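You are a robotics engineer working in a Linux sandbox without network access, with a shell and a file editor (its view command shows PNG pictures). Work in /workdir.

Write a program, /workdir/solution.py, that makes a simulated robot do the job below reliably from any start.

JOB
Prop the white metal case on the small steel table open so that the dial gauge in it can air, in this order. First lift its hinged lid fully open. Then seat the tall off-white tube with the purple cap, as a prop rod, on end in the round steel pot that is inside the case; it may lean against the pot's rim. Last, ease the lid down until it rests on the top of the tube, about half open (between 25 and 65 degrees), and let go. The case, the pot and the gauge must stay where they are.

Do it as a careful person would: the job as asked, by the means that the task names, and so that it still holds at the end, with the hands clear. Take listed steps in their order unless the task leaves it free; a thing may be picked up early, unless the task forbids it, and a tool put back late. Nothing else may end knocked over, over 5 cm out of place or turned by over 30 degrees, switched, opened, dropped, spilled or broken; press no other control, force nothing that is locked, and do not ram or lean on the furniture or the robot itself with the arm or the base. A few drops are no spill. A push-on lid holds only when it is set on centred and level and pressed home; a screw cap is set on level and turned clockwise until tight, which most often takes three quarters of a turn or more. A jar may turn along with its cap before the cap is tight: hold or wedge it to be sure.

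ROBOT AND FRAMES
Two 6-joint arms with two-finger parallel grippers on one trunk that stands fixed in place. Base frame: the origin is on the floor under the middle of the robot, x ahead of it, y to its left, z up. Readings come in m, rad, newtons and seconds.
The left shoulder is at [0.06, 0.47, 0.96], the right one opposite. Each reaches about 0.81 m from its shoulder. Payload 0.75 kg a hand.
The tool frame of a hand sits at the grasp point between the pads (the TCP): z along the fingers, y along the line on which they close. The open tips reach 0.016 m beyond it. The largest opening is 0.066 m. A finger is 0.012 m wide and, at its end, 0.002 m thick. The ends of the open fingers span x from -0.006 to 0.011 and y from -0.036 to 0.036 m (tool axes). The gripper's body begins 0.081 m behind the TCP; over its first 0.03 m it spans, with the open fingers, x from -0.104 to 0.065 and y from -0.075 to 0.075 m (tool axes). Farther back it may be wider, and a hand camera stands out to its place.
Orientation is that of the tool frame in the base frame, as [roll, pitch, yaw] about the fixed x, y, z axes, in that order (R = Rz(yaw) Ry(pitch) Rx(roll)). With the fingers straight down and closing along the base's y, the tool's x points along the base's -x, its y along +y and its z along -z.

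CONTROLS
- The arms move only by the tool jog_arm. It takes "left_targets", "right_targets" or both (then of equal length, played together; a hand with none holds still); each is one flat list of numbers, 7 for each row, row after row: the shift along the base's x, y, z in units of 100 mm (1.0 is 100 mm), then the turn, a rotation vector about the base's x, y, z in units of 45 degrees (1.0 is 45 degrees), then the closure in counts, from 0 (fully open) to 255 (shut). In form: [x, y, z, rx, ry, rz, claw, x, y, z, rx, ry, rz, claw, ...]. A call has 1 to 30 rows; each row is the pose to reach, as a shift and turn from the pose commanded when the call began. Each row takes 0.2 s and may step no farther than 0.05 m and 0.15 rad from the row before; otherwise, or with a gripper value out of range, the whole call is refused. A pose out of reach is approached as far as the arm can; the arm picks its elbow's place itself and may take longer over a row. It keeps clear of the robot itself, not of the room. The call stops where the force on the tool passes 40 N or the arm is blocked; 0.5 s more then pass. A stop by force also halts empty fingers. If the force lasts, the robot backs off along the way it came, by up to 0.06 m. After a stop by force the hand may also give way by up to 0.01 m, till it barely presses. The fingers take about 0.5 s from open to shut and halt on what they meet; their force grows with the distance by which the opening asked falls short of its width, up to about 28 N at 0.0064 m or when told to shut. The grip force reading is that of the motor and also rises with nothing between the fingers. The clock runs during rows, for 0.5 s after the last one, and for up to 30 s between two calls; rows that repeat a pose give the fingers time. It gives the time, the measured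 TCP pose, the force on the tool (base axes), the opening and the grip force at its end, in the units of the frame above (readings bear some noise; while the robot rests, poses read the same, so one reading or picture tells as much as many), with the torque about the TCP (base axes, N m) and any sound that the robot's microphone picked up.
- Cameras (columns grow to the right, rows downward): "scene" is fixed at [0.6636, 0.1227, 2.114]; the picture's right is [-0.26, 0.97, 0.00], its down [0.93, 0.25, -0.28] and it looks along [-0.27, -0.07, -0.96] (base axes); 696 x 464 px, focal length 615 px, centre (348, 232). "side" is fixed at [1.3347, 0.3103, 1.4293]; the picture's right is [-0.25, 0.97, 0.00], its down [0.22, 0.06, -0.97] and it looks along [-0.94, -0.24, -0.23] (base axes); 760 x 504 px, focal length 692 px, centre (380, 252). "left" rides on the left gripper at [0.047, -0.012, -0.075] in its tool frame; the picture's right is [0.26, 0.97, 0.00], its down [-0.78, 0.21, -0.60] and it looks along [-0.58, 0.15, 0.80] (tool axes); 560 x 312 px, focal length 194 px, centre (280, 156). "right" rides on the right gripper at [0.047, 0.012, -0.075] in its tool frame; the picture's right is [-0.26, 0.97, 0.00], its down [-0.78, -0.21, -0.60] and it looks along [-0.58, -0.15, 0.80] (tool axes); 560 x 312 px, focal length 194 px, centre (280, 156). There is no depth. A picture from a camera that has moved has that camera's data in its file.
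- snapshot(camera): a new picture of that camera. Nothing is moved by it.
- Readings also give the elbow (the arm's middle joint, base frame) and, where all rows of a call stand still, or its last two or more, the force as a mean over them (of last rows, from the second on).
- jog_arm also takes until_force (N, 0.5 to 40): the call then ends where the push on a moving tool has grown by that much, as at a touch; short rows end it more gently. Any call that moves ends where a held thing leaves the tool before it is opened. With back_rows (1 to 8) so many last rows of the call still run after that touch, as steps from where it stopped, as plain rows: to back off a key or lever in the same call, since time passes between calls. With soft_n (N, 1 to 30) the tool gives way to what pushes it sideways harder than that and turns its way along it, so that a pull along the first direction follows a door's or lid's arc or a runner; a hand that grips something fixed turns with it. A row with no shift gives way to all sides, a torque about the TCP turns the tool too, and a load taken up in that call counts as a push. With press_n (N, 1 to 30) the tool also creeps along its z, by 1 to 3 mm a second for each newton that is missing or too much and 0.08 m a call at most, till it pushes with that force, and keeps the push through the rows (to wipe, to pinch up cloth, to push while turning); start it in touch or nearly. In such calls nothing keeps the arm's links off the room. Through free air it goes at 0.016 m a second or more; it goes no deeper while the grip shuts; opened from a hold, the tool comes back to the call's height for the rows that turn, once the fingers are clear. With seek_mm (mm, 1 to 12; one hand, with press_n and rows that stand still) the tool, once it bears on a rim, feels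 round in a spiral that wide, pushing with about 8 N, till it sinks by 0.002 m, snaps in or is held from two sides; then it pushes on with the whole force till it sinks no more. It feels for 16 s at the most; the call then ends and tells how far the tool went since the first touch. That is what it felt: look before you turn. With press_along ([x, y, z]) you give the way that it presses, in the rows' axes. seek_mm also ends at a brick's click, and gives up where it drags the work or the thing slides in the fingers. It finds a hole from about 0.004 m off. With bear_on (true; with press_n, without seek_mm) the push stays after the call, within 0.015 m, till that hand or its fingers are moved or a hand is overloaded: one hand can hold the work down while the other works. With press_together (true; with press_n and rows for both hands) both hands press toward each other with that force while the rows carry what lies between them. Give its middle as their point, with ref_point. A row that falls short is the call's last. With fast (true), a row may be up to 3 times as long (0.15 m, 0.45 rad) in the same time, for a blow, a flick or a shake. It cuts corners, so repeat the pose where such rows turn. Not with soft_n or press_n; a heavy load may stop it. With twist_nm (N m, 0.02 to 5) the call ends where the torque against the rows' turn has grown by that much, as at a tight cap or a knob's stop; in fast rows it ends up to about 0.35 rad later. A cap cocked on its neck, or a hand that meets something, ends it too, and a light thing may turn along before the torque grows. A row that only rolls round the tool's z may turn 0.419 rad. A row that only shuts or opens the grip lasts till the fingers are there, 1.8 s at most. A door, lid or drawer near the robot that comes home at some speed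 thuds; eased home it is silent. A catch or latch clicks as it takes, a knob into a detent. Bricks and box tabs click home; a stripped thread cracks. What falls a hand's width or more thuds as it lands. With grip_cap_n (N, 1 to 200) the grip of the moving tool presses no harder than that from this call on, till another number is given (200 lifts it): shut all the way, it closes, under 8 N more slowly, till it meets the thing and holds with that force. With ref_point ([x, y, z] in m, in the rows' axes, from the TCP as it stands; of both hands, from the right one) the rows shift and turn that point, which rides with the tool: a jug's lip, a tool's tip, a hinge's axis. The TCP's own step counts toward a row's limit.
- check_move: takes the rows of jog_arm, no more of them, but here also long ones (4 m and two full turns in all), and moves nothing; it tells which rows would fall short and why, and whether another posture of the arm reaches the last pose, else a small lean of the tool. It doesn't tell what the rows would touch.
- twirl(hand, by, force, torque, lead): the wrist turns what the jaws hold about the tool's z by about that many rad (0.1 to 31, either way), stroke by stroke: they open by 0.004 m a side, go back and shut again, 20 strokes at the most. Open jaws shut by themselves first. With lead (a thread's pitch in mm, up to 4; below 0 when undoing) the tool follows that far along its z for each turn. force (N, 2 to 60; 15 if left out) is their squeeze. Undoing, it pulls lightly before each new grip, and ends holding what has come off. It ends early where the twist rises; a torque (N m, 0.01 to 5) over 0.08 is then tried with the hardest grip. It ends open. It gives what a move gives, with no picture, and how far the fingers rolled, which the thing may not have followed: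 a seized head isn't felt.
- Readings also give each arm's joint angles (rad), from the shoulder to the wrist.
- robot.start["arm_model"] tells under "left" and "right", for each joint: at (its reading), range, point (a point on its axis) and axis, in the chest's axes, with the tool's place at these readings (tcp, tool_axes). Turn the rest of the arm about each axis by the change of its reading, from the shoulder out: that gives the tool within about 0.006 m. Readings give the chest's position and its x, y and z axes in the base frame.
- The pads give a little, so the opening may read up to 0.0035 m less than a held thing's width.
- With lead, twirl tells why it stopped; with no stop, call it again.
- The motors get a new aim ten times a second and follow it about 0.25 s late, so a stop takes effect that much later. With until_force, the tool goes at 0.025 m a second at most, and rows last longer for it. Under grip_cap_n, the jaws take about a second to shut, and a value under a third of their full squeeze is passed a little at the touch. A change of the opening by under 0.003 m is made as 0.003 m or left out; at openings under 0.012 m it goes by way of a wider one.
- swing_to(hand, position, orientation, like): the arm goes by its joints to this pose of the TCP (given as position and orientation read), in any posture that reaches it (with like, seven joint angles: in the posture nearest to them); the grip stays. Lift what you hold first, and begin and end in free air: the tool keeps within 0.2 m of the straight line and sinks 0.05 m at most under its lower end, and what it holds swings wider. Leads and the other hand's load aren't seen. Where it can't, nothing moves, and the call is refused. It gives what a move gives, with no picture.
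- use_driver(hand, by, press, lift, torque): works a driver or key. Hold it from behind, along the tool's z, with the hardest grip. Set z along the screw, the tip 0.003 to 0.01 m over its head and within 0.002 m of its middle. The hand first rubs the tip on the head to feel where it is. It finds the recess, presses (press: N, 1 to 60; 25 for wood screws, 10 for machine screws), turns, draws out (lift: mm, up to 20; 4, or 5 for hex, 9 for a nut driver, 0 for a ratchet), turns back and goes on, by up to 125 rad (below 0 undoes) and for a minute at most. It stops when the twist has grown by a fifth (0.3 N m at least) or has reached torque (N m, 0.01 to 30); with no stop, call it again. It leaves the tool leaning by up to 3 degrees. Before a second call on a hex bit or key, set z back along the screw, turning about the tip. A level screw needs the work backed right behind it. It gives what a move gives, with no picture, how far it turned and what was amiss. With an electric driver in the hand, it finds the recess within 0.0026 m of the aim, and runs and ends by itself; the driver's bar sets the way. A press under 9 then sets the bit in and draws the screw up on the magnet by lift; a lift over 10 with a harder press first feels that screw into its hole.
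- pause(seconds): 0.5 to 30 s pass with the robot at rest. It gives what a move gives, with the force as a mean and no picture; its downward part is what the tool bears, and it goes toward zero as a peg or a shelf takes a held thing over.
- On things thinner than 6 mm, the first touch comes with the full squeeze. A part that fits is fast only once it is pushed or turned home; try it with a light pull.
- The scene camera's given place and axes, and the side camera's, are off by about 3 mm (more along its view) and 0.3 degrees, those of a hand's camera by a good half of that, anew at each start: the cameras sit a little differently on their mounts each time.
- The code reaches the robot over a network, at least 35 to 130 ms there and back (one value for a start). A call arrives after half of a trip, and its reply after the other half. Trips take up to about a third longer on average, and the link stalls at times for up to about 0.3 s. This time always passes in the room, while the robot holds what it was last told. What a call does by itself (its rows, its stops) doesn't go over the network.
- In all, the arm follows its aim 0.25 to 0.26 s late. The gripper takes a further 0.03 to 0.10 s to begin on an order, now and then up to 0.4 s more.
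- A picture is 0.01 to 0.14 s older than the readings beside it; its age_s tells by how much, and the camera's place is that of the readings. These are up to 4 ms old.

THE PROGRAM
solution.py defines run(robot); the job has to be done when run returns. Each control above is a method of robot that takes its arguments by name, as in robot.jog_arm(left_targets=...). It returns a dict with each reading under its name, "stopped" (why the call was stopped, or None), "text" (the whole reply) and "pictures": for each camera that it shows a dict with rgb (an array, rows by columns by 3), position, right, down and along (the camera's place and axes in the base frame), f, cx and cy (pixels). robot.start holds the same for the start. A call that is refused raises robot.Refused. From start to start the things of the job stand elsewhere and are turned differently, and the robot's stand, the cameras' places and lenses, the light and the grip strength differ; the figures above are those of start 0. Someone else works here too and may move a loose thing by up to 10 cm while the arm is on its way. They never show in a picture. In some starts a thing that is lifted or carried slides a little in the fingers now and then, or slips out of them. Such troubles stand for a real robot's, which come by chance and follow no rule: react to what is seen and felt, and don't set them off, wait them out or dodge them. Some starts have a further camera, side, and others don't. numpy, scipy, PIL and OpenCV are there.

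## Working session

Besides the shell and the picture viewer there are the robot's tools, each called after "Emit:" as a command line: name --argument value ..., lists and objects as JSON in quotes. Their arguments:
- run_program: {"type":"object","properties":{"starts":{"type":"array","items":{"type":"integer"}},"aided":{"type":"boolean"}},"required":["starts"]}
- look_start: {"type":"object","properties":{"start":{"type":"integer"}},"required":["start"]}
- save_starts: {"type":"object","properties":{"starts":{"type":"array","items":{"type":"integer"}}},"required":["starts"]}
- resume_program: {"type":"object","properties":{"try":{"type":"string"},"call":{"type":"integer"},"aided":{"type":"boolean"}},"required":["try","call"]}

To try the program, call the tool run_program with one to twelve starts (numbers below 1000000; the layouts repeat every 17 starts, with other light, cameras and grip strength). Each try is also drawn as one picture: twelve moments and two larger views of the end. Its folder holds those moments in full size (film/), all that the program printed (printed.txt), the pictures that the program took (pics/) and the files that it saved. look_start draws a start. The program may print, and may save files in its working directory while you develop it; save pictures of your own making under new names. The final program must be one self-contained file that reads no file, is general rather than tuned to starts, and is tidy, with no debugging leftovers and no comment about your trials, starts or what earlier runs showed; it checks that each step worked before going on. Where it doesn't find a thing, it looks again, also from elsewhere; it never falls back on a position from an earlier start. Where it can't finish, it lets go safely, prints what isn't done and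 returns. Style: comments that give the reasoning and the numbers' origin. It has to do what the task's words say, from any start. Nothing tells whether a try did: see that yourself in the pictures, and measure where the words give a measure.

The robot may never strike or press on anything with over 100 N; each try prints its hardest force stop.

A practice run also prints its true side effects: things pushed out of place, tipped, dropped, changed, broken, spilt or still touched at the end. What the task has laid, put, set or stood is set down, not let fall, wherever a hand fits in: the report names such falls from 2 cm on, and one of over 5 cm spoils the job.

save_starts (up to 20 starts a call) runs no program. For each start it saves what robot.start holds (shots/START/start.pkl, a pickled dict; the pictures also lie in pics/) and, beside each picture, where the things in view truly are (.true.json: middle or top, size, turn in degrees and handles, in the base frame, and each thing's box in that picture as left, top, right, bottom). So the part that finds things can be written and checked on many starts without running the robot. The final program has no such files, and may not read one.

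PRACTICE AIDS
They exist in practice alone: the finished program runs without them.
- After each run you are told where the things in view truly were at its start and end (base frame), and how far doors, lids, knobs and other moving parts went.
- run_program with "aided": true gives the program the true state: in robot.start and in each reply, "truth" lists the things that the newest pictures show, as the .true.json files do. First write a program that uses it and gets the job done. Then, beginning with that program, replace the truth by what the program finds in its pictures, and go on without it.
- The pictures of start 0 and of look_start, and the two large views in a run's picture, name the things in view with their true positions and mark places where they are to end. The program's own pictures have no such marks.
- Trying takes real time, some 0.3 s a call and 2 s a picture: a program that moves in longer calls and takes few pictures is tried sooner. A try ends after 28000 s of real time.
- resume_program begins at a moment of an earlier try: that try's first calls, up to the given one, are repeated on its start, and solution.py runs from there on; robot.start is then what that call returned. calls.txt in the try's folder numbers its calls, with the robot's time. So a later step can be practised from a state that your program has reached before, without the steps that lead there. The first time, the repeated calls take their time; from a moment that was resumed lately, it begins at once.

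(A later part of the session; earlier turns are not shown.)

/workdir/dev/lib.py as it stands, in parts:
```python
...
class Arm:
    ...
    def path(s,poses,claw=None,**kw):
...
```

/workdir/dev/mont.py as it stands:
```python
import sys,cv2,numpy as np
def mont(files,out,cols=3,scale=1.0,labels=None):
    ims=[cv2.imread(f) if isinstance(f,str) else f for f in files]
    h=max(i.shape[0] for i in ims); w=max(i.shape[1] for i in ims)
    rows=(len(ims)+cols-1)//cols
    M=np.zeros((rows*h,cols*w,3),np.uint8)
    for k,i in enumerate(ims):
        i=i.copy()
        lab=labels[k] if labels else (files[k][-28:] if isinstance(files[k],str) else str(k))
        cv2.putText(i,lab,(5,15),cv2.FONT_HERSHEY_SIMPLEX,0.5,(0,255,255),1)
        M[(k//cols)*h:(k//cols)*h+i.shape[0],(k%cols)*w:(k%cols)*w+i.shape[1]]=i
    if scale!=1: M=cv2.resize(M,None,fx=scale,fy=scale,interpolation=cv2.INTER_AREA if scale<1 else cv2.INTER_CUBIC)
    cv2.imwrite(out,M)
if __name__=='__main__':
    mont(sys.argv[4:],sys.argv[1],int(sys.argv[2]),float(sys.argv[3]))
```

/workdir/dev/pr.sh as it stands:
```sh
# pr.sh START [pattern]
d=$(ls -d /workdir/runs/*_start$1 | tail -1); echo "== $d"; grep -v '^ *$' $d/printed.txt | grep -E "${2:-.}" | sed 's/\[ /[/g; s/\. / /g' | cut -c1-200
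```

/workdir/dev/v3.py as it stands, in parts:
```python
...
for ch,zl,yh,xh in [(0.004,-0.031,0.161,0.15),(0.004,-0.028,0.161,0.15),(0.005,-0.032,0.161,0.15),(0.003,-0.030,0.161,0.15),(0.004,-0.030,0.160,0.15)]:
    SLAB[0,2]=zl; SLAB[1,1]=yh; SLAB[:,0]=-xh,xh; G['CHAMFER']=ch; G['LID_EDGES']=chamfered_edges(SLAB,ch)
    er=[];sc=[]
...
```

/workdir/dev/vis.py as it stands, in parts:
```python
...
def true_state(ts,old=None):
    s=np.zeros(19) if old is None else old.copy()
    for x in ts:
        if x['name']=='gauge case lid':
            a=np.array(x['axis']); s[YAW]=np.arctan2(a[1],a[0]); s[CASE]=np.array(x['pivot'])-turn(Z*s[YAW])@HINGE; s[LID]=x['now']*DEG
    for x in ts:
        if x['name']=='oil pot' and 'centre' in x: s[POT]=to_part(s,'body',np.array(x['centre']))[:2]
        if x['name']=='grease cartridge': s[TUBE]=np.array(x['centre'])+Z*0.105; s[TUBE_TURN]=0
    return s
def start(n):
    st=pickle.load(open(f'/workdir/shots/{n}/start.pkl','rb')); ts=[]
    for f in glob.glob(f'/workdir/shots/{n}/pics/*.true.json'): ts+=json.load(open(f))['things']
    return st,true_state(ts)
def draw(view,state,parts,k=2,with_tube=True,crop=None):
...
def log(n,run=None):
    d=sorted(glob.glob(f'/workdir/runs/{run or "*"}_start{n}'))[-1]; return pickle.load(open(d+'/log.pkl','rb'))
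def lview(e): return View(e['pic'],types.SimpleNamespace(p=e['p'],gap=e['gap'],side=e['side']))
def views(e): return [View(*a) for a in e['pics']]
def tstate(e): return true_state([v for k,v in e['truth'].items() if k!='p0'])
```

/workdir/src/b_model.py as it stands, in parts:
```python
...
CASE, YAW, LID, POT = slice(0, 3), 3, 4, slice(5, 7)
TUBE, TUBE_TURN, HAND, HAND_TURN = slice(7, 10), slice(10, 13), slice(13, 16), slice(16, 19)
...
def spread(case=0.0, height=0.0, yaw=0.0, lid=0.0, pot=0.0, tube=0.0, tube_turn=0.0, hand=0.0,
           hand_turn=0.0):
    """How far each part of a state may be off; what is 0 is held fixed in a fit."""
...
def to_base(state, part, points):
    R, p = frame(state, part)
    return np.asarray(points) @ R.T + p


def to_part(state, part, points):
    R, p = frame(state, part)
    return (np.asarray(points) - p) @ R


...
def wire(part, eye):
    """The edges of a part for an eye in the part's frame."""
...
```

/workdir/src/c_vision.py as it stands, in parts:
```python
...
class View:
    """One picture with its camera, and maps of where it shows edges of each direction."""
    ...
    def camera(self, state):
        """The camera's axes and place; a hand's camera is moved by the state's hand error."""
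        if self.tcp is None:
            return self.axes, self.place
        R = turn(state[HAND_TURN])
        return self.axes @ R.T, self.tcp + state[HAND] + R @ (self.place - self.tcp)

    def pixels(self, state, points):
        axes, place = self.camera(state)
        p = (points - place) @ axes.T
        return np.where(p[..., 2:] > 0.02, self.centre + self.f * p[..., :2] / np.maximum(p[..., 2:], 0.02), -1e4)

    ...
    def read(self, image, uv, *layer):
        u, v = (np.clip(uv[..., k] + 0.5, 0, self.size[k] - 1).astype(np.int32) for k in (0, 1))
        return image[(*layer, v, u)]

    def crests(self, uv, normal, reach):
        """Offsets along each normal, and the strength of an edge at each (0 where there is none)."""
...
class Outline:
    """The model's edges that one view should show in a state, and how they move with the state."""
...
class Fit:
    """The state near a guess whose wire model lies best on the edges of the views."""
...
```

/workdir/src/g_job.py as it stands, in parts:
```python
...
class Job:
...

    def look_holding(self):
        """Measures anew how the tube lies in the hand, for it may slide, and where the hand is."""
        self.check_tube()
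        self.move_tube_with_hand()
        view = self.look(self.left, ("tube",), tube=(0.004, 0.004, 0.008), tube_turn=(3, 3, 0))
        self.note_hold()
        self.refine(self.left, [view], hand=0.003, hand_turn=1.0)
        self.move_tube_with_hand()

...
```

```bash
cd /workdir; sh dev/pr.sh 10; sh dev/pr.sh 12; sh dev/pr.sh 15
```

```text
== /workdir/runs/012_start10
  2 survey l 0.59 d[-7 1] lm[0 0 0] g66.0 | lid -0.0 piv [0 0 0]
  2 survey l 0.67 dt[6 -1 5] terr[5 0 3] lm[0 0 0] g66.0 | lid -0.0 piv [0 0 0]
  5 take_post l 0.75 e[-12 -7 -8][2 -3 1] lm[-6 4 8] g66.0 | lid -0.0 piv [0 0 0]
  8 reach_for_ r 0.68 e[-6 -10 3][5 2 -4] rm[-2 -1 0] g36.0 | lid -0.0 piv [0 0 0]
 10 grasp_bar r 0.69 e[-2 -9 3][5 2 -4] rm[4 -2 -3] g36.0 | lid -0.0 piv [0 0 0]
 14 watch l 0.74 LID 33.7 d[-1 2] rm[-9 12 -2] g8.7 | lid 34.2 piv [0 2 0]
 16 watch l 0.70 LID 64.9 d[0 0] rm[-3 4 11] g8.7 | lid 66.2 piv [0 2 0]
 18 watch l 0.80 LID 86.1 d[0 0] rm[-1 2 8] g8.7 | lid 88.6 piv [0 2 0]
 20 watch l 0.78 LID 96.5 d[0 -2] rm[0 1 7] g8.7 | lid 100.0 piv [0 0 0]
 22 watch l 0.77 LID 98.1 d[0 -1] rm[0 1 8] g8.4 | lid 100.0 piv [0 -2 0]
 24 locate_pot l 0.64 e[-1 -9 -6][2 -2 1] LID 100.6 d[12 -2] lm[-6 4 8] g66.0 | lid 100.0 piv [0 -2 0]
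 24 locate_pot l 0.60 POT[-69 19] lm[-6 4 8] g66.0 | lid 100.0 piv [0 -2 0]
 27 grasp_tube l 0.60 e[-10 -9 -24][4 1 -1] lm[-1 -3 0] g66.0 | lid 100.0 piv [0 -3 0]
 27 grasp_tube l 0.66 dt[-8 -2 -11] terr[-4 -3 -8] lm[-1 -3 0] g66.0 | lid 100.0 piv [0 -3 0]
 29 grasp_tube l 0.72 e[-11 -9 -26][3 1 -2] lm[2 0 -2] g66.0 | lid 100.0 piv [0 -3 0]
 29 grasp_tube l 0.61 dt[2 1 -2] terr[-2 -2 -10] lm[2 0 -2] g66.0 | lid 100.0 piv [0 -3 0]
 33 look_holdi l 0.61 dt[2 1 0] terr[-9 -2 -14] lm[0 0 -8] g50.2 | lid 100.0 piv [0 -3 0]
 33 look_holdi l 0.49 e[-10 -9 -25][3 0 -1] lm[0 0 -8] g50.2 | lid 100.0 piv [0 -3 0]
 35 look_holdi l 0.66 mid[1 16 147] foot[1 2 160] tilt[-8 0] lm[4 -1 0] g50.2 | lid 100.0 piv [0 -3 0] mid [0 11 155] tilt 8
 35 look_holdi l 0.60 e[-8 -8 -18][2 -1 0] lm[4 -1 0] g50.2 | lid 100.0 piv [0 -3 0] mid [0 11 155] tilt 8
 37 look_holdi l 0.62 mid[1 4 92] foot[2 5 104] tilt[0 0] lm[1 0 -2] g50.2 | lid 100.0 piv [0 -3 0] mid [-2 1 95] tilt 3
 37 look_holdi l 0.63 e[-11 -10 -14][2 -2 0] lm[1 0 -2] g50.2 | lid 100.0 piv [0 -3 0] mid [-2 1 95] tilt 3
 39 look_holdi l 0.63 mid[2 6 46] foot[1 6 58] tilt[0 1] lm[3 2 1] g50.2 | lid 100.0 piv [0 -3 0] mid [-2 5 44] tilt 1
 39 look_holdi l 0.66 e[-17 -9 -17][2 -2 -1] lm[3 2 1] g50.2 | lid 100.0 piv [0 -3 0] mid [-2 5 44] tilt 1
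 41 look_holdi l 0.54 mid[3 7 1] foot[2 8 13] tilt[1 0] lm[3 1 9] g50.2 | lid 100.0 piv [0 -3 0] mid [2 4 0] tilt 1
 41 look_holdi l 0.67 e[-19 -11 -17][4 -3 -1] lm[3 1 9] g50.2 | lid 100.0 piv [0 -3 0] mid [2 4 0] tilt 1
 46 take_post l 0.75 e[-8 5 -18][1 -2 0] LID 97.2 lm[-1 0 -2] g66.0 | lid 100.0 piv [0 -3 0] mid [1 4 0] tilt 2
 47 watch l 0.79 LID 97.0 d[0 0] rm[0 1 8] g8.4 | lid 100.0 piv [0 -3 0] mid [1 3 0] tilt 2
 47 watch_tube l 0.64 mid[0 9 -1] foot[-1 10 11] tilt[1 0] lm[-1 0 -2] g66.0 | lid 100.0 piv [0 -3 0] mid [1 3 0] tilt 2
 49 watch l 0.77 LID 80.0 d[0 5] rm[1 3 7] g8.4 | lid 83.2 piv [0 1 0] mid [1 6 0] tilt 0
 51 watch l 0.72 LID 59.2 d[0 0] rm[1 1 7] g8.4 | lid 62.0 piv [0 1 0] mid [1 6 0] tilt 0
 53 watch l 0.73 LID 54.2 d[0 0] rm[1 4 4] g8.4 | lid 57.0 piv [0 1 0] mid [1 6 0] tilt 0
 53 watch_tube l 0.64 mid[0 9 -2] foot[-1 7 10] tilt[-1 0] lm[-1 0 -2] g66.0 | lid 57.0 piv [0 1 0] mid [1 6 0] tilt 0
 55 watch l 0.73 LID 50.3 d[0 0] rm[0 5 2] g8.4 | lid 53.1 piv [0 1 0] mid [2 10 1] tilt 2
 55 watch_tube l 0.64 mid[0 12 -2] foot[-1 7 10] tilt[-3 0] lm[-1 0 -2] g66.0 | lid 53.1 piv [0 1 0] mid [2 10 1] tilt 2
 57 watch l 0.72 LID 46.6 d[0 0] rm[0 5 1] g8.4 | lid 49.3 piv [0 1 0] mid [1 15 2] tilt 5
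 57 watch_tube l 0.63 mid[1 16 -3] foot[0 4 10] tilt[-7 0] lm[-1 0 -2] g66.0 | lid 49.3 piv [0 1 0] mid [1 15 2] tilt 5
 59 watch l 0.71 LID 43.3 d[1 0] rm[1 5 0] g8.4 | lid 45.8 piv [1 1 0] mid [2 20 3] tilt 8
 59 watch_tube l 0.64 mid[1 21 -2] foot[1 1 12] tilt[-11 1] lm[-1 0 -2] g66.0 | lid 45.8 piv [1 1 0] mid [2 20 3] tilt 8
 61 watch l 0.74 LID 40.7 d[2 1] rm[2 4 -1] g8.4 | lid 43.2 piv [3 2 0] mid [2 24 1] tilt 11
 61 watch_tube l 0.65 mid[1 27 -1] foot[-1 4 14] tilt[-13 1] lm[-1 0 -2] g66.0 | lid 43.2 piv [3 2 0] mid [2 24 1] tilt 11
 63 watch l 0.75 LID 40.5 d[3 4] rm[4 1 2] g8.4 | lid 43.0 piv [6 6 0] mid [1 24 1] tilt 11
 63 watch_tube l 0.64 mid[1 25 -1] foot[0 0 14] tilt[-14 1] lm[-1 0 -2] g66.0 | lid 43.0 piv [6 6 0] mid [1 24 1] tilt 11
 68 watch l 0.75 LID 40.3 d[3 2] rm[1 3 7] g36.3 | lid 42.9 piv [9 8 0] mid [0 24 2] tilt 11
 68 watch_tube l 0.65 mid[1 26 -1] foot[1 0 14] tilt[-14 1] lm[-1 0 -2] g66.0 | lid 42.9 piv [9 8 0] mid [0 24 2] tilt 11
Done: the lid rests on the tube at 40 degrees.
real time 281
== /workdir/runs/012_start12
  2 survey l 0.65 d[3 8] lm[0 0 0] g66.1 | lid -0.0 piv [0 0 0]
  2 survey l 0.63 dt[-5 -2 4] terr[-2 0 5] lm[0 0 0] g66.1 | lid -0.0 piv [0 0 0]
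  4 take_post l 0.69 e[3 7 -15][3 1 -1] lm[-5 1 8] g66.1 | lid -0.0 piv [0 0 0]
  7 reach_for_ r 0.61 e[-8 -3 -12][1 -5 4] rm[-1 1 0] g36.1 | lid -0.0 piv [0 0 0]
 10 reach_for_ l 0.72 e[3 5 -7][3 2 -2] lm[1 3 -2] g36.1 | lid -0.0 piv [0 0 0]
 12 grasp_bar l 0.68 e[0 2 -8][3 1 -2] lm[0 1 -3] g36.1 | lid -0.0 piv [0 0 0]
 16 take_lid r 0.35 LID 35.7 d[0 0] rm[-1 1 0] g36.1 | lid 34.7 piv [1 -1 0]
 16 take_lid r 0.37 LID 35.7 d[-3 0] rm[-1 1 0] g36.1 | lid 34.7 piv [1 -1 0]
 18 grasp_bar r 0.35 e[-10 -5 -4][0 -5 3] rm[1 -1 -2] g36.1 | lid 34.9 piv [1 -1 0]
 18 grasp_bar r 0.47 e[-17 2 -2][-1 -7 5] rm[1 -1 -2] g36.1 | lid 34.9 piv [1 -1 0]
 25 take_post l 0.74 e[-2 4 -17][2 1 -3] LID 31.6 lm[-5 -1 7] g36.1 | lid 33.3 piv [15 9 0]
 27 watch l 0.66 LID 65.2 d[0 0] rm[4 -2 6] g7.6 | lid 67.4 piv [15 9 0]
 29 watch l 0.79 LID 85.6 d[0 0] rm[4 -2 5] g7.6 | lid 88.7 piv [15 9 0]
 31 watch l 0.78 LID 94.9 d[0 -2] rm[1 0 6] g7.6 | lid 100.0 piv [15 8 0]
 33 watch l 0.73 LID 95.9 d[1 -5] rm[-1 0 9] g7.6 | lid 100.0 piv [15 3 0]
 35 watch l 0.79 LID 94.8 d[0 2] rm[-1 3 2] g12.2 | lid 99.8 piv [15 6 0]
Attempt 1 ended: the lid doesn't open fully.
 39 survey l 0.65 e[3 7 -16][1 1 1] LID 99.2 d[6 5] lm[0 0 2] g36.1 | lid 100.0 piv [15 6 0]
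 39 survey l 0.63 dt[-2 -1 -1] terr[1 1 0] lm[0 0 2] g36.1 | lid 100.0 piv [15 6 0]
 41 take_post l 0.78 e[5 3 -19][2 1 -2] LID 95.0 lm[-1 1 1] g36.1 | lid 100.0 piv [15 6 0]
 43 watch l 0.75 LID 95.7 d[-1 -3] rm[1 1 7] g11.8 | lid 100.0 piv [15 2 0]
 45 watch l 0.72 LID 98.7 d[0 -1] rm[0 -1 7] g11.8 | lid 100.0 piv [15 -2 0]
 47 locate_pot l 0.65 e[5 5 -14][3 1 -1] LID 103.0 d[2 5] lm[-1 1 1] g36.1 | lid 100.0 piv [15 -2 0]
 47 locate_pot l 0.58 POT[-67 20] lm[-1 1 1] g36.1 | lid 100.0 piv [15 -2 0]
 50 grasp_tube l 0.66 e[-1 8 -23][0 2 -5] lm[1 0 1] g66.1 | lid 100.0 piv [15 -3 0]
 50 grasp_tube l 0.47 dt[0 13 -10] terr[1 14 -10] lm[1 0 1] g66.1 | lid 100.0 piv [15 -3 0]
 52 grasp_tube l 0.68 e[-1 7 -25][0 2 -5] lm[1 2 0] g66.1 | lid 100.0 piv [15 -3 0]
 52 grasp_tube l 0.46 dt[2 -1 -4] terr[4 13 -14] lm[1 2 0] g66.1 | lid 100.0 piv [15 -3 0]
 56 look_holdi l 0.25 dt[6 -1 -5] terr[4 0 27] lm[4 2 -7] g47.1 | lid 100.0 piv [15 -3 0]
 56 look_holdi l 0.22 dt[9 -4 11] terr[12 -6 43] lm[4 2 -7] g47.1 | lid 100.0 piv [15 -3 0]
Attempt 2 ended: the left hand doesn't see the tube where it was.
 58 look_holdi l 0.22 dt[5 -2 -6] terr[8 -6 27] lm[-1 0 0] g47.1 | lid 100.0 piv [15 -3 0]
 58 look_holdi l 0.22 dt[6 -5 -1] terr[8 -7 32] lm[-1 0 0] g47.1 | lid 100.0 piv [15 -3 0]
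Attempt 3 ended: the left hand doesn't see the tube where it was.
 60 look_holdi l 0.24 dt[7 -2 -6] terr[4 -1 26] lm[0 0 1] g47.1 | lid 100.0 piv [15 -3 0]
 60 look_holdi l 0.22 dt[-4 26 -26] terr[-9 38 7] lm[0 0 1] g47.1 | lid 100.0 piv [15 -3 0]
Attempt 4 ended: the left hand doesn't see the tube where it was.
 62 look_holdi l 0.21 dt[5 -2 -6] terr[8 -5 26] lm[0 0 1] g47.1 | lid 100.0 piv [15 -3 0]
 62 look_holdi l 0.34 dt[1 12 -41] terr[-17 19 -7] lm[0 0 1] g47.1 | lid 100.0 piv [15 -3 0]
Attempt 5 ended: the left hand doesn't see the tube where it was.
 64 look_holdi l 0.21 dt[5 -1 -5] terr[11 -8 28] lm[0 0 1] g47.1 | lid 100.0 piv [15 -3 0]
 64 look_holdi l 0.22 dt[5 -1 -5] terr[12 -8 28] lm[0 0 1] g47.1 | lid 100.0 piv [15 -3 0]
Attempt 6 ended: the left hand doesn't see the tube where it was.
 66 look_holdi l 0.24 dt[7 -4 -3] terr[6 -1 29] lm[0 0 0] g47.1 | lid 100.0 piv [15 -3 0]
 66 look_holdi l 0.23 dt[6 -5 0] terr[15 -11 33] lm[0 0 0] g47.1 | lid 100.0 piv [15 -3 0]
Attempt 7 ended: the left hand doesn't see the tube where it was.
 68 look_holdi l 0.23 dt[7 -4 -1] terr[4 -1 32] lm[0 0 0] g47.1 | lid 100.0 piv [15 -3 0]
 68 look_holdi l 0.23 dt[6 -5 0] terr[14 -10 33] lm[0 0 0] g47.1 | lid 100.0 piv [15 -3 0]
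Attempt 8 ended: the left hand doesn't see the tube where it was.
 70 look_holdi l 0.22 dt[6 -2 -6] terr[4 -1 27] lm[0 0 0] g47.1 | lid 100.0 piv [15 -3 0]
 70 look_holdi l 0.22 dt[6 -2 -5] terr[9 -5 28] lm[0 0 0] g47.1 | lid 100.0 piv [15 -3 0]
  TEXT 76 tidy_hands None ['the right forearm leant on something, up to 32 N']
Not done: the tube doesn't stand in the pot; the lid doesn't rest on the tube.
real time 342
== /workdir/runs/012_start15
  2 survey l 0.72 d[1 3] lm[0 0 0] g66.0 | lid -0.0 piv [0 0 0]
  2 survey l 0.68 dt[-1 2 2] terr[2 0 0] lm[0 0 0] g66.0 | lid -0.0 piv [0 0 0]
  5 take_post l 0.73 e[2 0 -11][1 2 0] lm[0 1 4] g66.0 | lid -0.0 piv [0 0 0]
  8 reach_for_ r 0.60 e[2 2 4][4 2 -1] rm[-1 -2 2] g36.1 | lid -0.0 piv [0 0 0]
 10 grasp_bar r 0.62 e[-2 -2 3][6 2 -2] rm[1 1 2] g36.1 | lid -0.0 piv [0 0 0]
 14 watch l 0.69 LID 35.1 d[1 2] rm[-5 6 -7] g8.5 | lid 35.7 piv [0 2 0]
 16 watch l 0.75 LID 66.6 d[0 -1] rm[-4 4 7] g8.5 | lid 67.9 piv [0 2 0]
 18 watch l 0.73 LID 88.4 d[0 2] rm[-2 0 8] g8.5 | lid 90.4 piv [0 2 0]
 20 watch l 0.70 LID 100.2 d[1 -1] rm[0 -1 8] g8.5 | lid 100.0 piv [0 -1 0]
 22 locate_pot l 0.72 e[4 7 -15][-1 3 -1] LID 100.4 d[-3 -1] lm[0 1 4] g66.0 | lid 100.0 piv [0 -1 0]
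 22 locate_pot l 0.72 POT[-71 21] lm[0 1 4] g66.0 | lid 100.0 piv [0 -1 0]
 25 grasp_tube l 0.80 e[3 -1 -9][-2 1 -1] lm[1 4 3] g66.0 | lid 100.0 piv [0 -1 0]
 25 grasp_tube l 0.55 dt[1 2 -8] terr[3 1 -8] lm[1 4 3] g66.0 | lid 100.0 piv [0 -1 0]
 27 grasp_tube l 0.76 e[3 -2 -8][-3 1 -1] lm[-1 4 -8] g66.0 | lid 100.0 piv [0 -1 0]
 27 grasp_tube l 0.58 dt[0 1 0] terr[3 2 -8] lm[-1 4 -8] g66.0 | lid 100.0 piv [0 -1 0]
 31 look_holdi l 0.63 dt[1 2 0] terr[2 -3 -2] lm[-1 -6 -16] g49.9 | lid 100.0 piv [0 -2 0]
 31 look_holdi l 0.64 e[4 3 -12][-1 2 -1] lm[-1 -6 -16] g49.9 | lid 100.0 piv [0 -2 0]
  TEXT 32 carry stopped in row 3 (left hand): the force on the tool passed its limit at 40 N (the readings are from after the stop); the commanded pose is now the measured one ['stopped in row 3 (left
Attempt 1 ended: the left arm was stopped: stopped in row 3 (left hand): the force on the tool passed its limit at 40 N (the readings are from after the stop); the commanded pose is now the measured o
 34 look_holdi l 0.56 dt[-2 4 -2] terr[3 4 -5] lm[-3 4 22] g49.2 | lid 100.0 piv [0 -1 0]
 34 look_holdi l 0.67 e[5 5 -12][-1 2 -1] lm[-3 4 22] g49.2 | lid 100.0 piv [0 -1 0]
  TEXT 35 carry stopped in row 3 (left hand): the force on the tool passed its limit at 40 N (the readings are from after the stop); the commanded pose is now the measured one ['stopped in row 3 (left
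Attempt 2 ended: the left arm was stopped: stopped in row 3 (left hand): the force on the tool passed its limit at 40 N (the readings are from after the stop); the commanded pose is now the measured o
 37 look_holdi l 0.59 dt[-1 0 1] terr[3 5 -4] lm[1 0 -2] g49.0 | lid 100.0 piv [0 -1 0]
 37 look_holdi l 0.67 e[6 7 -14][-1 2 0] lm[1 0 -2] g49.0 | lid 100.0 piv [0 -1 0]
  TEXT 38 carry stopped in row 3 (left hand): the force on the tool passed its limit at 40 N (the readings are from after the stop); the commanded pose is now the measured one ['stopped in row 3 (left
Attempt 3 ended: the left arm was stopped: stopped in row 3 (left hand): the force on the tool passed its limit at 40 N (the readings are from after the stop); the commanded pose is now the measured o
Attempt 4 ended: the left arm can't reach that way.
Attempt 5 ended: the left arm can't reach that way.
Attempt 6 ended: the left arm can't reach that way.
Attempt 7 ended: the left arm can't reach that way.
Attempt 8 ended: the left arm can't reach that way.
Not done: the tube doesn't stand in the pot; the lid doesn't rest on the tube.
real time 173
```

```bash
cd /workdir/dev; cat > v8.py <<'E'
from vis import *
ims=[]
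for n,k in ((12,31),(10,47),(10,49),(10,61)):
    e=[e for e in log(n) if e['n']==k][0]; v=views(e)[0]; s=e['state'].copy(); ts=tstate(e)
    a=draw(v,s,('body','lid'),k=3,crop=(240,220)); s[LID]=ts[LID]; b=draw(v,s,('body','lid'),k=3,crop=(240,220))
    ims+=[a]
mont(ims,'/tmp/a.png',2)
E
python v8.py
```

```text
(no output)
```

View /tmp/a.png

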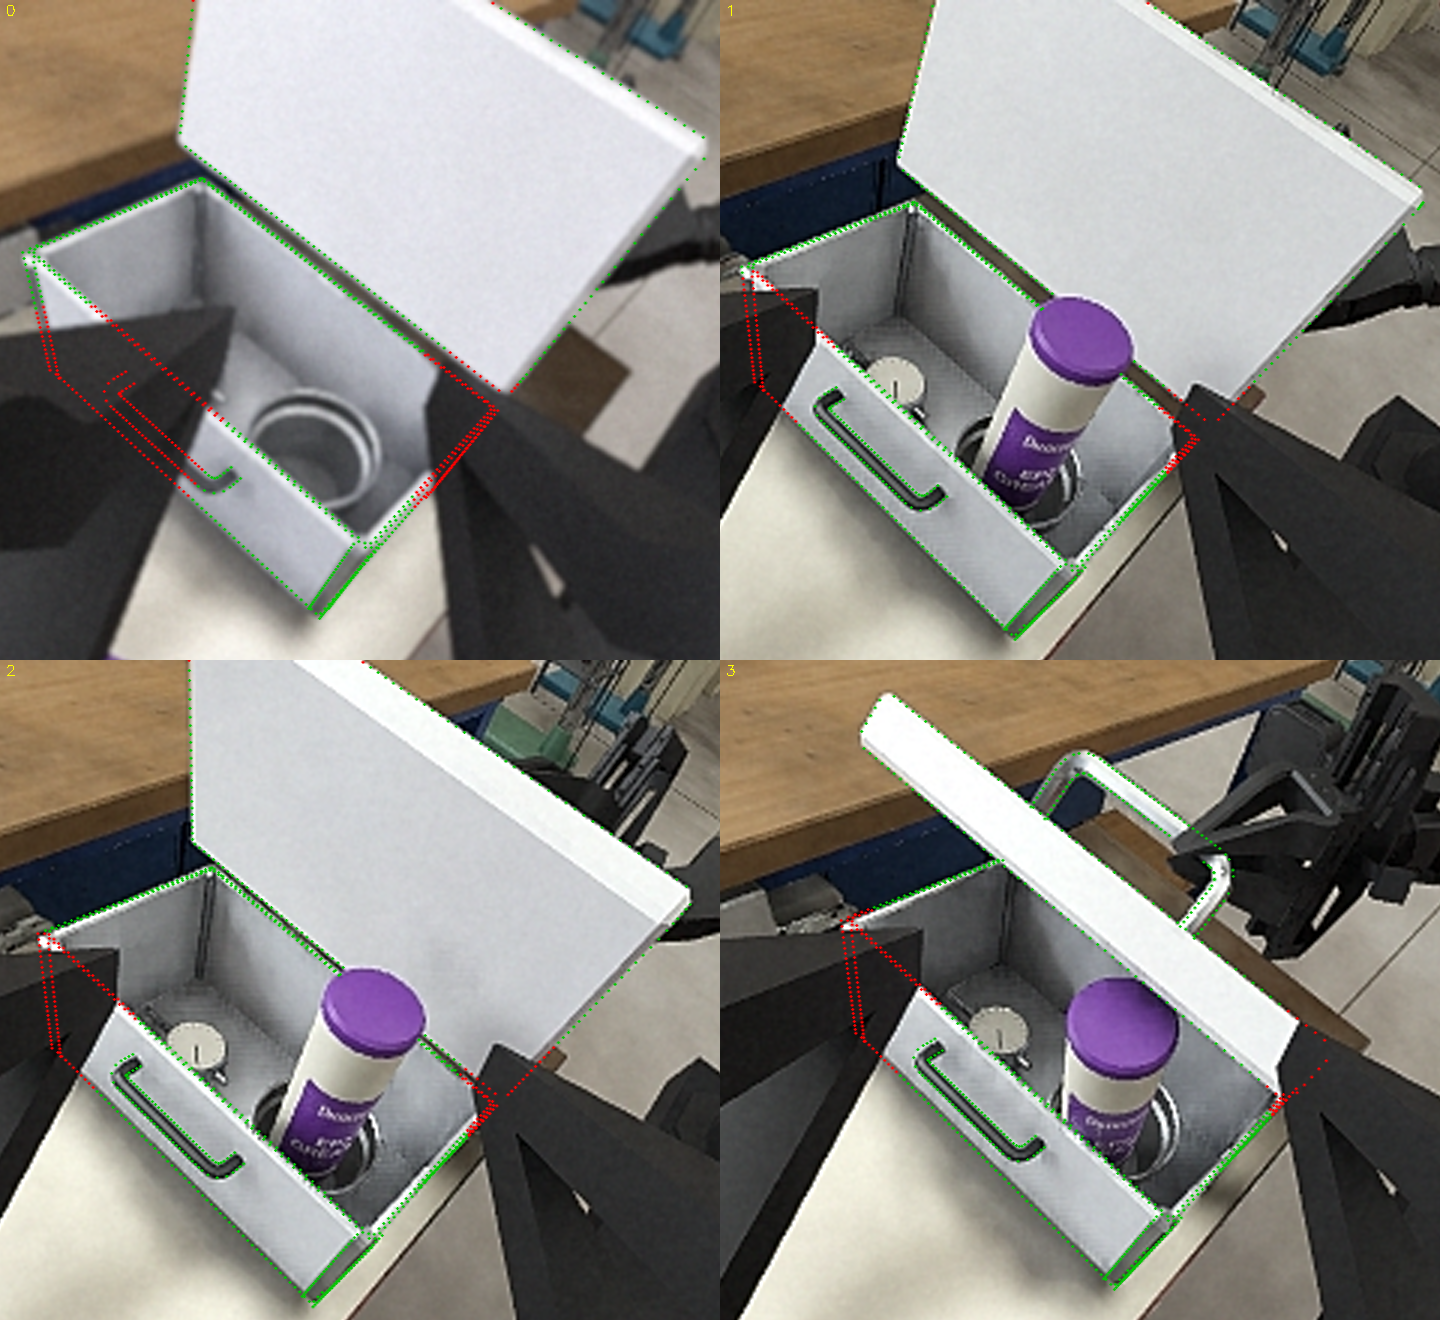

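```bash
cd /workdir/dev; cat cal.py; sh pr.sh 16 | head -60
```

```text
import vis
from vis import *
src=open('/workdir/src/b_model.py').read(); der=src[src.index('LID_EDGES ='):src.index('def wire(')]
G=vis.__dict__
P=dict(BAR_HALF=0,BAR_RADIUS=0,BAR_BEND=0,CARRY_HALF=0,CARRY_RADIUS=0,CARRY_BEND=0,POT_INNER=0,POT_OUTER=0,POT_BASE=0,POT_RIM=0,POT_FLOOR=0,WALL=0,POST_PROUD=0,POST_WIDTH=0,CHAMFER_INSET=0,CAP_TOP=0,CAP_DROP=0,CAP_RADIUS=0,CAP_HEIGHT=0,TUBE_RADIUS=0)
names=list(P)+['CARRY[1]','CARRY[2]','BAR[1]','BAR[2]','BODY[1,2]','SLAB[0,2]','BODYX','BODYY']
def add(n,d):
    if n=='BODYX': G['BODY'][:,0]+=[-d,d]
    elif n=='BODYY': G['BODY'][:,1]+=[-d,d]
    else: exec(f'{n}+={d!r}',G)
    exec(der,G)
def get(n): return eval({'BODYX':'BODY[1,0]','BODYY':'BODY[1,1]'}.get(n,n),G)
items=[]
for n in range(17):
    st,s=start(n)
    for cam in ('scene','side'):
        items.append([View(st['pictures'][cam]),s,['body','lid','tube'],spread(hand=0.003,hand_turn=0.3)]); items[-1][0].tcp=items[-1][0].place.copy()
for i,(cam,pic,arm,s) in enumerate(pickle.load(open('/workdir/dev/d007.pkl','rb'))):
    if 28<=i<=38 or i in(3,40): continue
    v=View(pic,arm)
    if not arm: v.tcp=v.place.copy()
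    items.append([v,s,['body','lid','tube']+(['pot'] if s[POT].any() else []),spread(hand=0.008 if arm else 0.003,hand_turn=3 if arm else 0.3,tube=0.001,tube_turn=(1,1,0) if i>14 else 0,pot=0.001,case=0.0005)])
for it in range(5):
    H=np.eye(len(names))/0.002**2; g=np.zeros(len(names)); sc=[]; rows=[]
    for item in items:
        v,s,parts,sg=item
        f=Fit([v],s,parts,sg); sc.append(f.score)
        o=Outline(v,f.state,parts,sg,True); eye=v.camera(f.state)[1]
        allp=lambda: v.pixels(f.state,np.vstack([to_base(f.state,p,G['wire'](p,to_part(f.state,p,eye))[:,:3]) for p in parts]))
        base=allp(); idx=[int(np.argmin(np.abs(base-u).sum(1))) for u in o.uv]
        J=[]
        for n in names:
            for e in (1e-7,-1e-7):
                add(n,e); q=allp(); add(n,-e)
                if q.shape==base.shape: break
            J.append(((q-base)[idx]/e*o.normal).sum(1) if q.shape==base.shape else np.zeros(len(idx)))
        J=np.array(J).T
        off,stg=v.crests(o.uv,o.normal,5); pull=stg*np.exp(-0.5*(off/(2.0 if it<2 else 1.2))**2); sh=pull/(pull.sum(1,keepdims=True)+0.3)
        w=o.seen/6*sh.sum(1); r=o.seen/6*(sh*off).sum(1); step=(f.state-s)[sg>0]/sg[sg>0]
        A=o.slide.T*w@o.slide+np.eye(len(step)); B=o.slide.T*w@J; b=o.slide.T@r-step
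        H+=J.T*w@J-B.T@np.linalg.solve(A,B); g+=J.T@r-B.T@np.linalg.solve(A,b)
    d=np.linalg.solve(H,g)*1.4
    for n,x in zip(names,d): add(n,float(x))
    print(it,np.mean(sc).round(3),' '.join('%s %.1f'%(n,get(n)*1000) for n in names))
== /workdir/runs/012_start16
  2 survey l 0.76 d[3 -1] lm[0 0 0] g65.9 | lid -0.0 piv [0 0 0]
  2 survey l 0.68 dt[2 -4 1] terr[-1 -1 3] lm[0 0 0] g65.9 | lid -0.0 piv [0 0 0]
  4 take_post l 0.76 e[-2 5 3][-2 0 0] lm[-2 0 0] g65.9 | lid -0.0 piv [0 0 0]
  7 reach_for_ r 0.66 e[5 -6 5][2 2 0] rm[0 0 1] g35.9 | lid -0.0 piv [0 0 0]
 10 reach_for_ l 0.82 e[0 2 5][-1 0 0] lm[3 2 2] g35.9 | lid -0.0 piv [0 0 0]
 12 grasp_bar l 0.73 e[1 2 5][-2 1 0] lm[1 1 -2] g35.9 | lid -0.0 piv [0 0 0]
 16 take_lid r 0.46 LID 18.7 d[1 -2] rm[0 0 1] g35.9 | lid 18.2 piv [1 -1 0]
 18 grasp_bar r 0.52 e[7 -6 6][1 3 1] rm[0 -1 -1] g35.9 | lid 18.4 piv [1 -1 0]
 25 take_post l 0.72 e[-1 5 2][-2 0 0] LID 16.4 lm[-5 0 8] g36.1 | lid 17.4 piv [1 -1 0]
 27 watch l 0.76 LID 30.1 d[-1 -1] rm[-1 8 -13] g8.4 | lid 31.4 piv [0 -2 0]
 29 watch l 0.69 LID 65.4 d[0 1] rm[-2 5 1] g8.2 | lid 66.6 piv [0 -2 0]
 31 watch l 0.80 LID 87.2 d[0 -1] rm[-1 1 6] g8.4 | lid 89.2 piv [0 -2 0]
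 33 watch l 0.75 LID 98.7 d[0 -2] rm[0 -3 7] g8.6 | lid 100.0 piv [0 -5 0]
 35 locate_pot l 0.67 e[-3 12 2][-3 0 -1] LID 100.7 d[-3 0] lm[-5 0 8] g36.1 | lid 100.0 piv [0 -5 0]
 35 locate_pot l 0.74 POT[-71 21] lm[-5 0 8] g36.1 | lid 100.0 piv [0 -5 0]
 38 grasp_tube l 0.78 e[4 5 -3][-2 0 0] lm[1 3 -1] g65.9 | lid 100.0 piv [0 -5 0]
 38 grasp_tube l 0.65 dt[4 0 -7] terr[4 -1 -4] lm[1 3 -1] g65.9 | lid 100.0 piv [0 -5 0]
 40 grasp_tube l 0.79 e[4 5 -3][-3 0 0] lm[-1 1 -3] g65.9 | lid 100.0 piv [0 -6 0]
 40 grasp_tube l 0.59 dt[1 1 0] terr[4 0 -4] lm[-1 1 -3] g65.9 | lid 100.0 piv [0 -6 0]
 44 look_holdi l 0.66 dt[3 1 0] terr[8 0 -4] lm[5 0 -9] g49.8 | lid 100.0 piv [0 -6 0]
 44 look_holdi l 0.83 e[3 6 -3][-3 0 -1] lm[5 0 -9] g49.8 | lid 100.0 piv [0 -6 0]
 46 look_holdi l 0.64 mid[-2 17 146] foot[-1 4 159] tilt[-7 -1] lm[0 0 -1] g49.8 | lid 100.0 piv [0 -6 0] mid [-7 15 153] tilt 6
 46 look_holdi l 0.57 e[1 13 -1][-4 1 0] lm[0 0 -1] g49.8 | lid 100.0 piv [0 -6 0] mid [-7 15 153] tilt 6
 48 look_holdi l 0.67 mid[0 4 93] foot[0 5 105] tilt[0 0] lm[0 0 -1] g49.6 | lid 100.0 piv [0 -6 0] mid [-2 -4 97] tilt 3
 48 look_holdi l 0.63 e[-2 10 1][-3 1 0] lm[0 0 -1] g49.6 | lid 100.0 piv [0 -6 0] mid [-2 -4 97] tilt 3
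 50 look_holdi l 0.66 mid[-2 5 39] foot[-4 5 51] tilt[0 1] lm[-1 0 -7] g49.6 | lid 100.0 piv [0 -6 0] mid [-1 -1 42] tilt 2
 50 look_holdi l 0.66 e[-1 7 6][-2 1 0] lm[-1 0 -7] g49.6 | lid 100.0 piv [0 -6 0] mid [-1 -1 42] tilt 2
 52 look_holdi l 0.62 mid[-2 5 3] foot[-3 7 15] tilt[1 1] lm[-1 1 10] g49.6 | lid 100.0 piv [0 -6 0] mid [-2 3 0] tilt 2
 52 look_holdi l 0.68 e[-1 3 6][-1 0 1] lm[-1 1 10] g49.6 | lid 100.0 piv [0 -6 0] mid [-2 3 0] tilt 2
 57 take_post l 0.77 e[-4 11 -1][-3 0 0] LID 100.3 lm[-4 -1 7] g65.5 | lid 100.0 piv [0 -6 0] mid [-3 4 0] tilt 1
 58 watch l 0.78 LID 100.2 d[0 0] rm[0 -3 7] g8.6 | lid 100.0 piv [0 -6 0] mid [-3 4 0] tilt 1
 58 watch_tube l 0.60 mid[-4 5 0] foot[-4 6 12] tilt[0 0] lm[-4 -1 7] g65.5 | lid 100.0 piv [0 -6 0] mid [-3 4 0] tilt 1
 60 watch l 0.76 LID 79.3 d[-1 3] rm[0 -1 5] g8.4 | lid 80.8 piv [0 -3 0] mid [-3 5 0] tilt 0
 62 watch l 0.74 LID 60.6 d[0 0] rm[1 -2 6] g8.4 | lid 62.1 piv [0 -3 0] mid [-3 5 0] tilt 0
 64 watch l 0.74 LID 56.3 d[0 0] rm[0 -1 6] g8.4 | lid 58.0 piv [0 -3 0] mid [-3 5 0] tilt 0
 64 watch_tube l 0.60 mid[-3 7 0] foot[-4 6 12] tilt[0 0] lm[-4 -1 7] g65.5 | lid 58.0 piv [0 -3 0] mid [-3 5 0] tilt 0
 66 watch l 0.73 LID 52.6 d[0 0] rm[0 -1 5] g8.4 | lid 54.2 piv [0 -3 0] mid [-3 8 1] tilt 2
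 66 watch_tube l 0.60 mid[-4 11 0] foot[-5 8 12] tilt[-1 1] lm[-4 -1 7] g65.5 | lid 54.2 piv [0 -3 0] mid [-3 8 1] tilt 2
 68 watch l 0.74 LID 49.0 d[0 0] rm[0 -1 4] g8.4 | lid 50.5 piv [0 -3 0] mid [-4 14 2] tilt 5
 68 watch_tube l 0.63 mid[-4 16 0] foot[-5 8 12] tilt[-4 0] lm[-4 -1 7] g65.5 | lid 50.5 piv [0 -3 0] mid [-4 14 2] tilt 5
 70 watch l 0.75 LID 45.1 d[0 0] rm[0 -1 3] g8.4 | lid 46.7 piv [0 -3 0] mid [-4 20 2] tilt 8
 70 watch_tube l 0.63 mid[-5 21 0] foot[-5 7 13] tilt[-8 0] lm[-4 -1 7] g65.5 | lid 46.7 piv [0 -3 0] mid [-4 20 2] tilt 8
 72 watch l 0.75 LID 41.5 d[0 1] rm[1 -1 3] g8.4 | lid 43.0 piv [0 -3 0] mid [-4 23 1] tilt 11
 72 watch_tube l 0.60 mid[-7 29 1] foot[-6 8 15] tilt[-11 0] lm[-4 -1 7] g65.5 | lid 43.0 piv [0 -3 0] mid [-4 23 1] tilt 11
 74 watch l 0.71 LID 41.0 d[0 3] rm[2 -3 8] g8.4 | lid 42.7 piv [1 1 2] mid [-3 25 2] tilt 12
 74 watch_tube l 0.59 mid[-4 24 3] foot[-2 -4 19] tilt[-15 -1] lm[-4 -1 7] g65.5 | lid 42.7 piv [1 1 2] mid [-3 25 2] tilt 12
 79 watch l 0.76 LID 41.1 d[1 0] rm[3 2 -1] g36.3 | lid 42.6 piv [2 1 0] mid [-3 24 2] tilt 12
 79 watch_tube l 0.61 mid[-3 22 3] foot[-1 -5 19] tilt[-15 -1] lm[-4 -1 7] g65.5 | lid 42.6 piv [2 1 0] mid [-3 24 2] tilt 12
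Done: the lid rests on the tube at 41 degrees.
real time 347
```

```bash
cd /workdir/dev; cat > cal2.py <<'E'
import vis,os
from vis import *
src=open('/workdir/src/b_model.py').read(); der=src[src.index('LID_EDGES ='):src.index('def wire(')]
G=vis.__dict__
G['EX']=EX=np.zeros(8)   # body dy, tube dz(top), bottom z
w0=G['wire']
def wire2(part,eye):
    w=w0(part,eye).copy()
    if part=='body': w[:,1]+=EX[0]; w[:,2]+=EX[2]*(np.abs(w[:,2])<1e-6)
    if part=='tube': w[:,2]+=EX[1]*(w[:,2]>-0.02)
    return w
G['wire']=wire2
names=['BAR_HALF','BAR_RADIUS','CARRY_HALF','CARRY_RADIUS','WALL','POST_PROUD','POST_WIDTH','CHAMFER','CAP_TOP','CAP_RADIUS','CAP_HEIGHT','TUBE_RADIUS','CARRY[1]','CARRY[2]','BAR[1]','BAR[2]','BODY[1,2]','SLAB[0,2]','SLAB[1,2]','SLAB[0,1]','SLAB[1,1]','SLABX','BODYX','BODYY','EX[0]','EX[1]','EX[2]']
def add(n,d):
    if n=='BODYX': G['BODY'][:,0]+=[-d,d]
    elif n=='SLABX': G['SLAB'][:,0]+=[-d,d]
    elif n=='BODYY': G['BODY'][:,1]+=[-d,d]
    else: exec(f'{n}+={d!r}',G)
    exec(der,G)
def get(n): return eval({'BODYX':'BODY[1,0]','BODYY':'BODY[1,1]','SLABX':'SLAB[1,0]'}.get(n,n),G)
items=[]; seen=set()
for d in sorted(glob.glob('/workdir/runs/01[0-9]_start*')):
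    if not os.path.exists(d+'/log.pkl'): continue
    for e in pickle.load(open(d+'/log.pkl','rb')):
        if (d,e['n']) in seen or 'gauge case lid' not in e['truth']: continue
        if e['who'] in ('look_holding',): continue
        seen.add((d,e['n']))
        if e['who']=='watch' and e['n']>50 and e['n']%4: continue
        for v in (views(e) if 'pics' in e else [lview(e)]):
            s=tstate(e); hand=v.tcp is not None
            parts=['body','lid']; t=e['truth'].get('grease cartridge')
            if t and t['tilt']==0 and abs(t['centre'][2]-1.025)<0.002: parts.append('tube')
            else: s[TUBE]=e['state'][TUBE]; s[TUBE_TURN]=e['state'][TUBE_TURN]
            if hand: s[HAND.start:]=e['state'][HAND.start:]; s[HAND]+=s[CASE]-e['state'][CASE]
            else: v.tcp=v.place.copy()
            items.append([v,s,parts,spread(hand=0.008 if hand else 0.003,hand_turn=2 if hand else 0.3,tube=(0.0004,0.0004,0)),hand,d[-6:]+':%d'%e['n']])
for n in range(17):
    st,s=start(n)
    for cam in ('scene','side'):
        items.append([View(st['pictures'][cam]),s,['body','lid','tube'],spread(hand=0.003,hand_turn=0.3),False,'s%d'%n]); items[-1][0].tcp=items[-1][0].place.copy()
print(len(items))
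for item in items:
    f=Fit([item[0]],item[1],item[2],item[3]); item.append(f.state); item.append(f.score)
items=[i for i in items if i[-1]>0.5]; print(len(items))
extra=['bloom','focal','cx','cy','k1']; val=np.zeros(5); USE=np.array(eval(sys.argv[1]),float)
for it in range(8):
    N=len(names)+5; H=np.diag(np.r_[np.full(len(names),1/0.002**2),1/(np.array([0.5,0.02,1,1,0.02])*USE+1e-9)**2]); g=np.zeros(N); sc=[]; back=[]
    for item in items:
        v,s,parts,sg,hand,_,cur,_=item
        o=Outline(v,cur,parts,sg,True); eye=v.camera(cur)[1]
        allp=lambda: v.pixels(cur,np.vstack([to_base(cur,p,G['wire'](p,to_part(cur,p,eye))[:,:3]) for p in parts]))
        base=allp(); idx=np.argmin(np.abs(base[None]-o.uv[:,None]).sum(2),axis=1)
        item.append((o,eye,base,idx))
    Js=[[] for _ in items]
    for n in names:
        add(n,1e-7)
        for item,J in zip(items,Js):
            v,s,parts,sg,hand,_,cur,_,(o,eye,base,idx)=item
            q=v.pixels(cur,np.vstack([to_base(cur,p,G['wire'](p,to_part(cur,p,eye))[:,:3]) for p in parts]))
            J.append(np.clip(((q-base)[idx]/1e-7*o.normal).sum(1),-1e4,1e4) if q.shape==base.shape else np.zeros(len(idx)))
        add(n,-1e-7)
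    for item,J in zip(items,Js):
        v,s,parts,sg,hand,_,cur,_,(o,eye,base,idx)=item; item.pop()
        c=o.uv-v.centre
        sign=-np.sign((v.read(v.gx.mean(2),o.uv)*o.normal[:,0]+v.read(v.gy.mean(2),o.uv)*o.normal[:,1]))
        E=np.c_[sign,hand*(c*o.normal).sum(1),hand*o.normal[:,0],hand*o.normal[:,1],hand*(c*o.normal).sum(1)*(c**2).sum(1)/v.f**2]
        J=np.c_[np.array(J).T,E]
        off,stg=v.crests(o.uv,o.normal,5); off=off-(E@val)[:,None]; pull=stg*np.exp(-0.5*(off/(1.6 if it<2 else 1.0))**2); sh=pull/(pull.sum(1,keepdims=True)+0.3)
        sc.append(np.sum(o.seen*np.max(stg*np.exp(-0.5*(off/0.7)**2),axis=1))/o.seen.sum())
        w=o.seen/6*sh.sum(1); r=o.seen/6*(sh*off).sum(1); step=(cur-s)[sg>0]/sg[sg>0]
        A=o.slide.T*w@o.slide+np.eye(len(step)); B=o.slide.T*w@J; b=o.slide.T@r-step
        H+=J.T*w@J-B.T@np.linalg.solve(A,B); g+=J.T@r-B.T@np.linalg.solve(A,b); back.append((A,B,b))
    d=np.linalg.solve(H,g)*1.3
    for item,(A,B,b) in zip(items,back):
        sg=item[3]; item[6]=item[6].copy(); item[6][sg>0]+=np.linalg.solve(A,1.3*b-B@d)*sg[sg>0]
    for n,x in zip(names,d): add(n,float(x))
    val+=d[-5:]
    print(it,np.mean(sc).round(4),val,flush=True)
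print(' '.join('%s %.1f'%(n,get(n)*1000) for n in names))
E
(python cal2.py "[1,1,1,1,1]" > /tmp/c1.txt 2>&1 &); timeout 560 python cal2.py "[0,0,0,0,0]"; sleep 10; cat /tmp/c1.txt
```

```text
bash:  3250 Killed                     timeout 560 python cal2.py "[0,0,0,0,0]"
```

```bash
cd /workdir/dev; pkill -f cal2.py; free -m | head -2; python - <<'E'
s=open('cal2.py').read()
s=s.replace("items=[]; seen=set()","""class L(list):
    def append(self,item):
        f=Fit([item[0]],item[1],item[2],item[3]); item+= [f.state,f.score]; v=item[0]; v.maps=v.purple=v.rgb=None
        if f.score>0.5: list.append(self,item)
items=L(); seen=set()""")
s=s.replace("for d in sorted(glob.glob('/workdir/runs/01[0-9]_start*')):","CACHE=os.path.exists('/tmp/items.pkl')\nfor d in [] if CACHE else sorted(glob.glob('/workdir/runs/01[0-9]_start*')):")
s=s.replace("for n in range(17):","for n in [] if CACHE else range(17):")
s=s.replace("""            else: v.tcp=v.place.copy()
            items.append""","""            else: v.tcp=v.place.copy()
            items.append""")
s=s.replace("""        items.append([View(st['pictures'][cam]),s,['body','lid','tube'],spread(hand=0.003,hand_turn=0.3),False,'s%d'%n]); items[-1][0].tcp=items[-1][0].place.copy()""","""        v=View(st['pictures'][cam]); v.tcp=v.place.copy(); items.append([v,s,['body','lid','tube'],spread(hand=0.003,hand_turn=0.3),False,'s%d'%n])""")
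a=s.index("print(len(items))\nfor item"); b=s.index("extra=[")
s=s[:a]+"if CACHE: items=pickle.load(open('/tmp/items.pkl','rb'))\nelse: items=list(items); pickle.dump(items,open('/tmp/items.pkl','wb'))\nprint(len(items))\n"+s[b:]
open('cal2.py','w').write(s)
E
timeout 570 python cal2.py "[1,1,1,1,1]"
```

```text
               total        used        free      shared  buff/cache   available
Mem:            3984         216        3870          13          43        3767
181
0 0.6237 [ 0.0586 -0.0021  0.2202  0.5212 -0.0028]
1 0.6116 [ 0.0625 -0.0029  0.2736  0.6921 -0.0032]
2 0.6031 [ 0.0712  0.0006  0.5019  0.4867 -0.0016]
3 0.6461 [ 0.0972  0.0006  0.5373  0.4299 -0.0022]
4 0.6608 [ 0.1108  0.0002  0.5394  0.4481 -0.0024]
5 0.6695 [ 0.1145 -0.0003  0.5502  0.4844 -0.0026]
6 0.6756 [ 0.1104 -0.0009  0.5922  0.4587 -0.0024]
7 0.68 [ 0.1108 -0.0016  0.6332  0.4615 -0.0023]
BAR_HALF 55.0 BAR_RADIUS 5.1 CARRY_HALF 50.1 CARRY_RADIUS 4.8 WALL 0.3 POST_PROUD 2.4 POST_WIDTH 11.7 CHAMFER 3.0 CAP_TOP 25.9 CAP_RADIUS 27.9 CAP_HEIGHT 9.1 TUBE_RADIUS 26.9 CARRY[1] 99.9 CARRY[2] 87.8 BAR[1] 124.3 BAR[2] 37.0 BODY[1,2] 124.5 SLAB[0,2] -30.6 SLAB[1,2] -1.4 SLAB[0,1] 0.2 SLAB[1,1] 159.0 SLABX 149.3 BODYX 149.3 BODYY 77.9 EX[0] -1.6 EX[1] -1.0 EX[2] -2.1
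```

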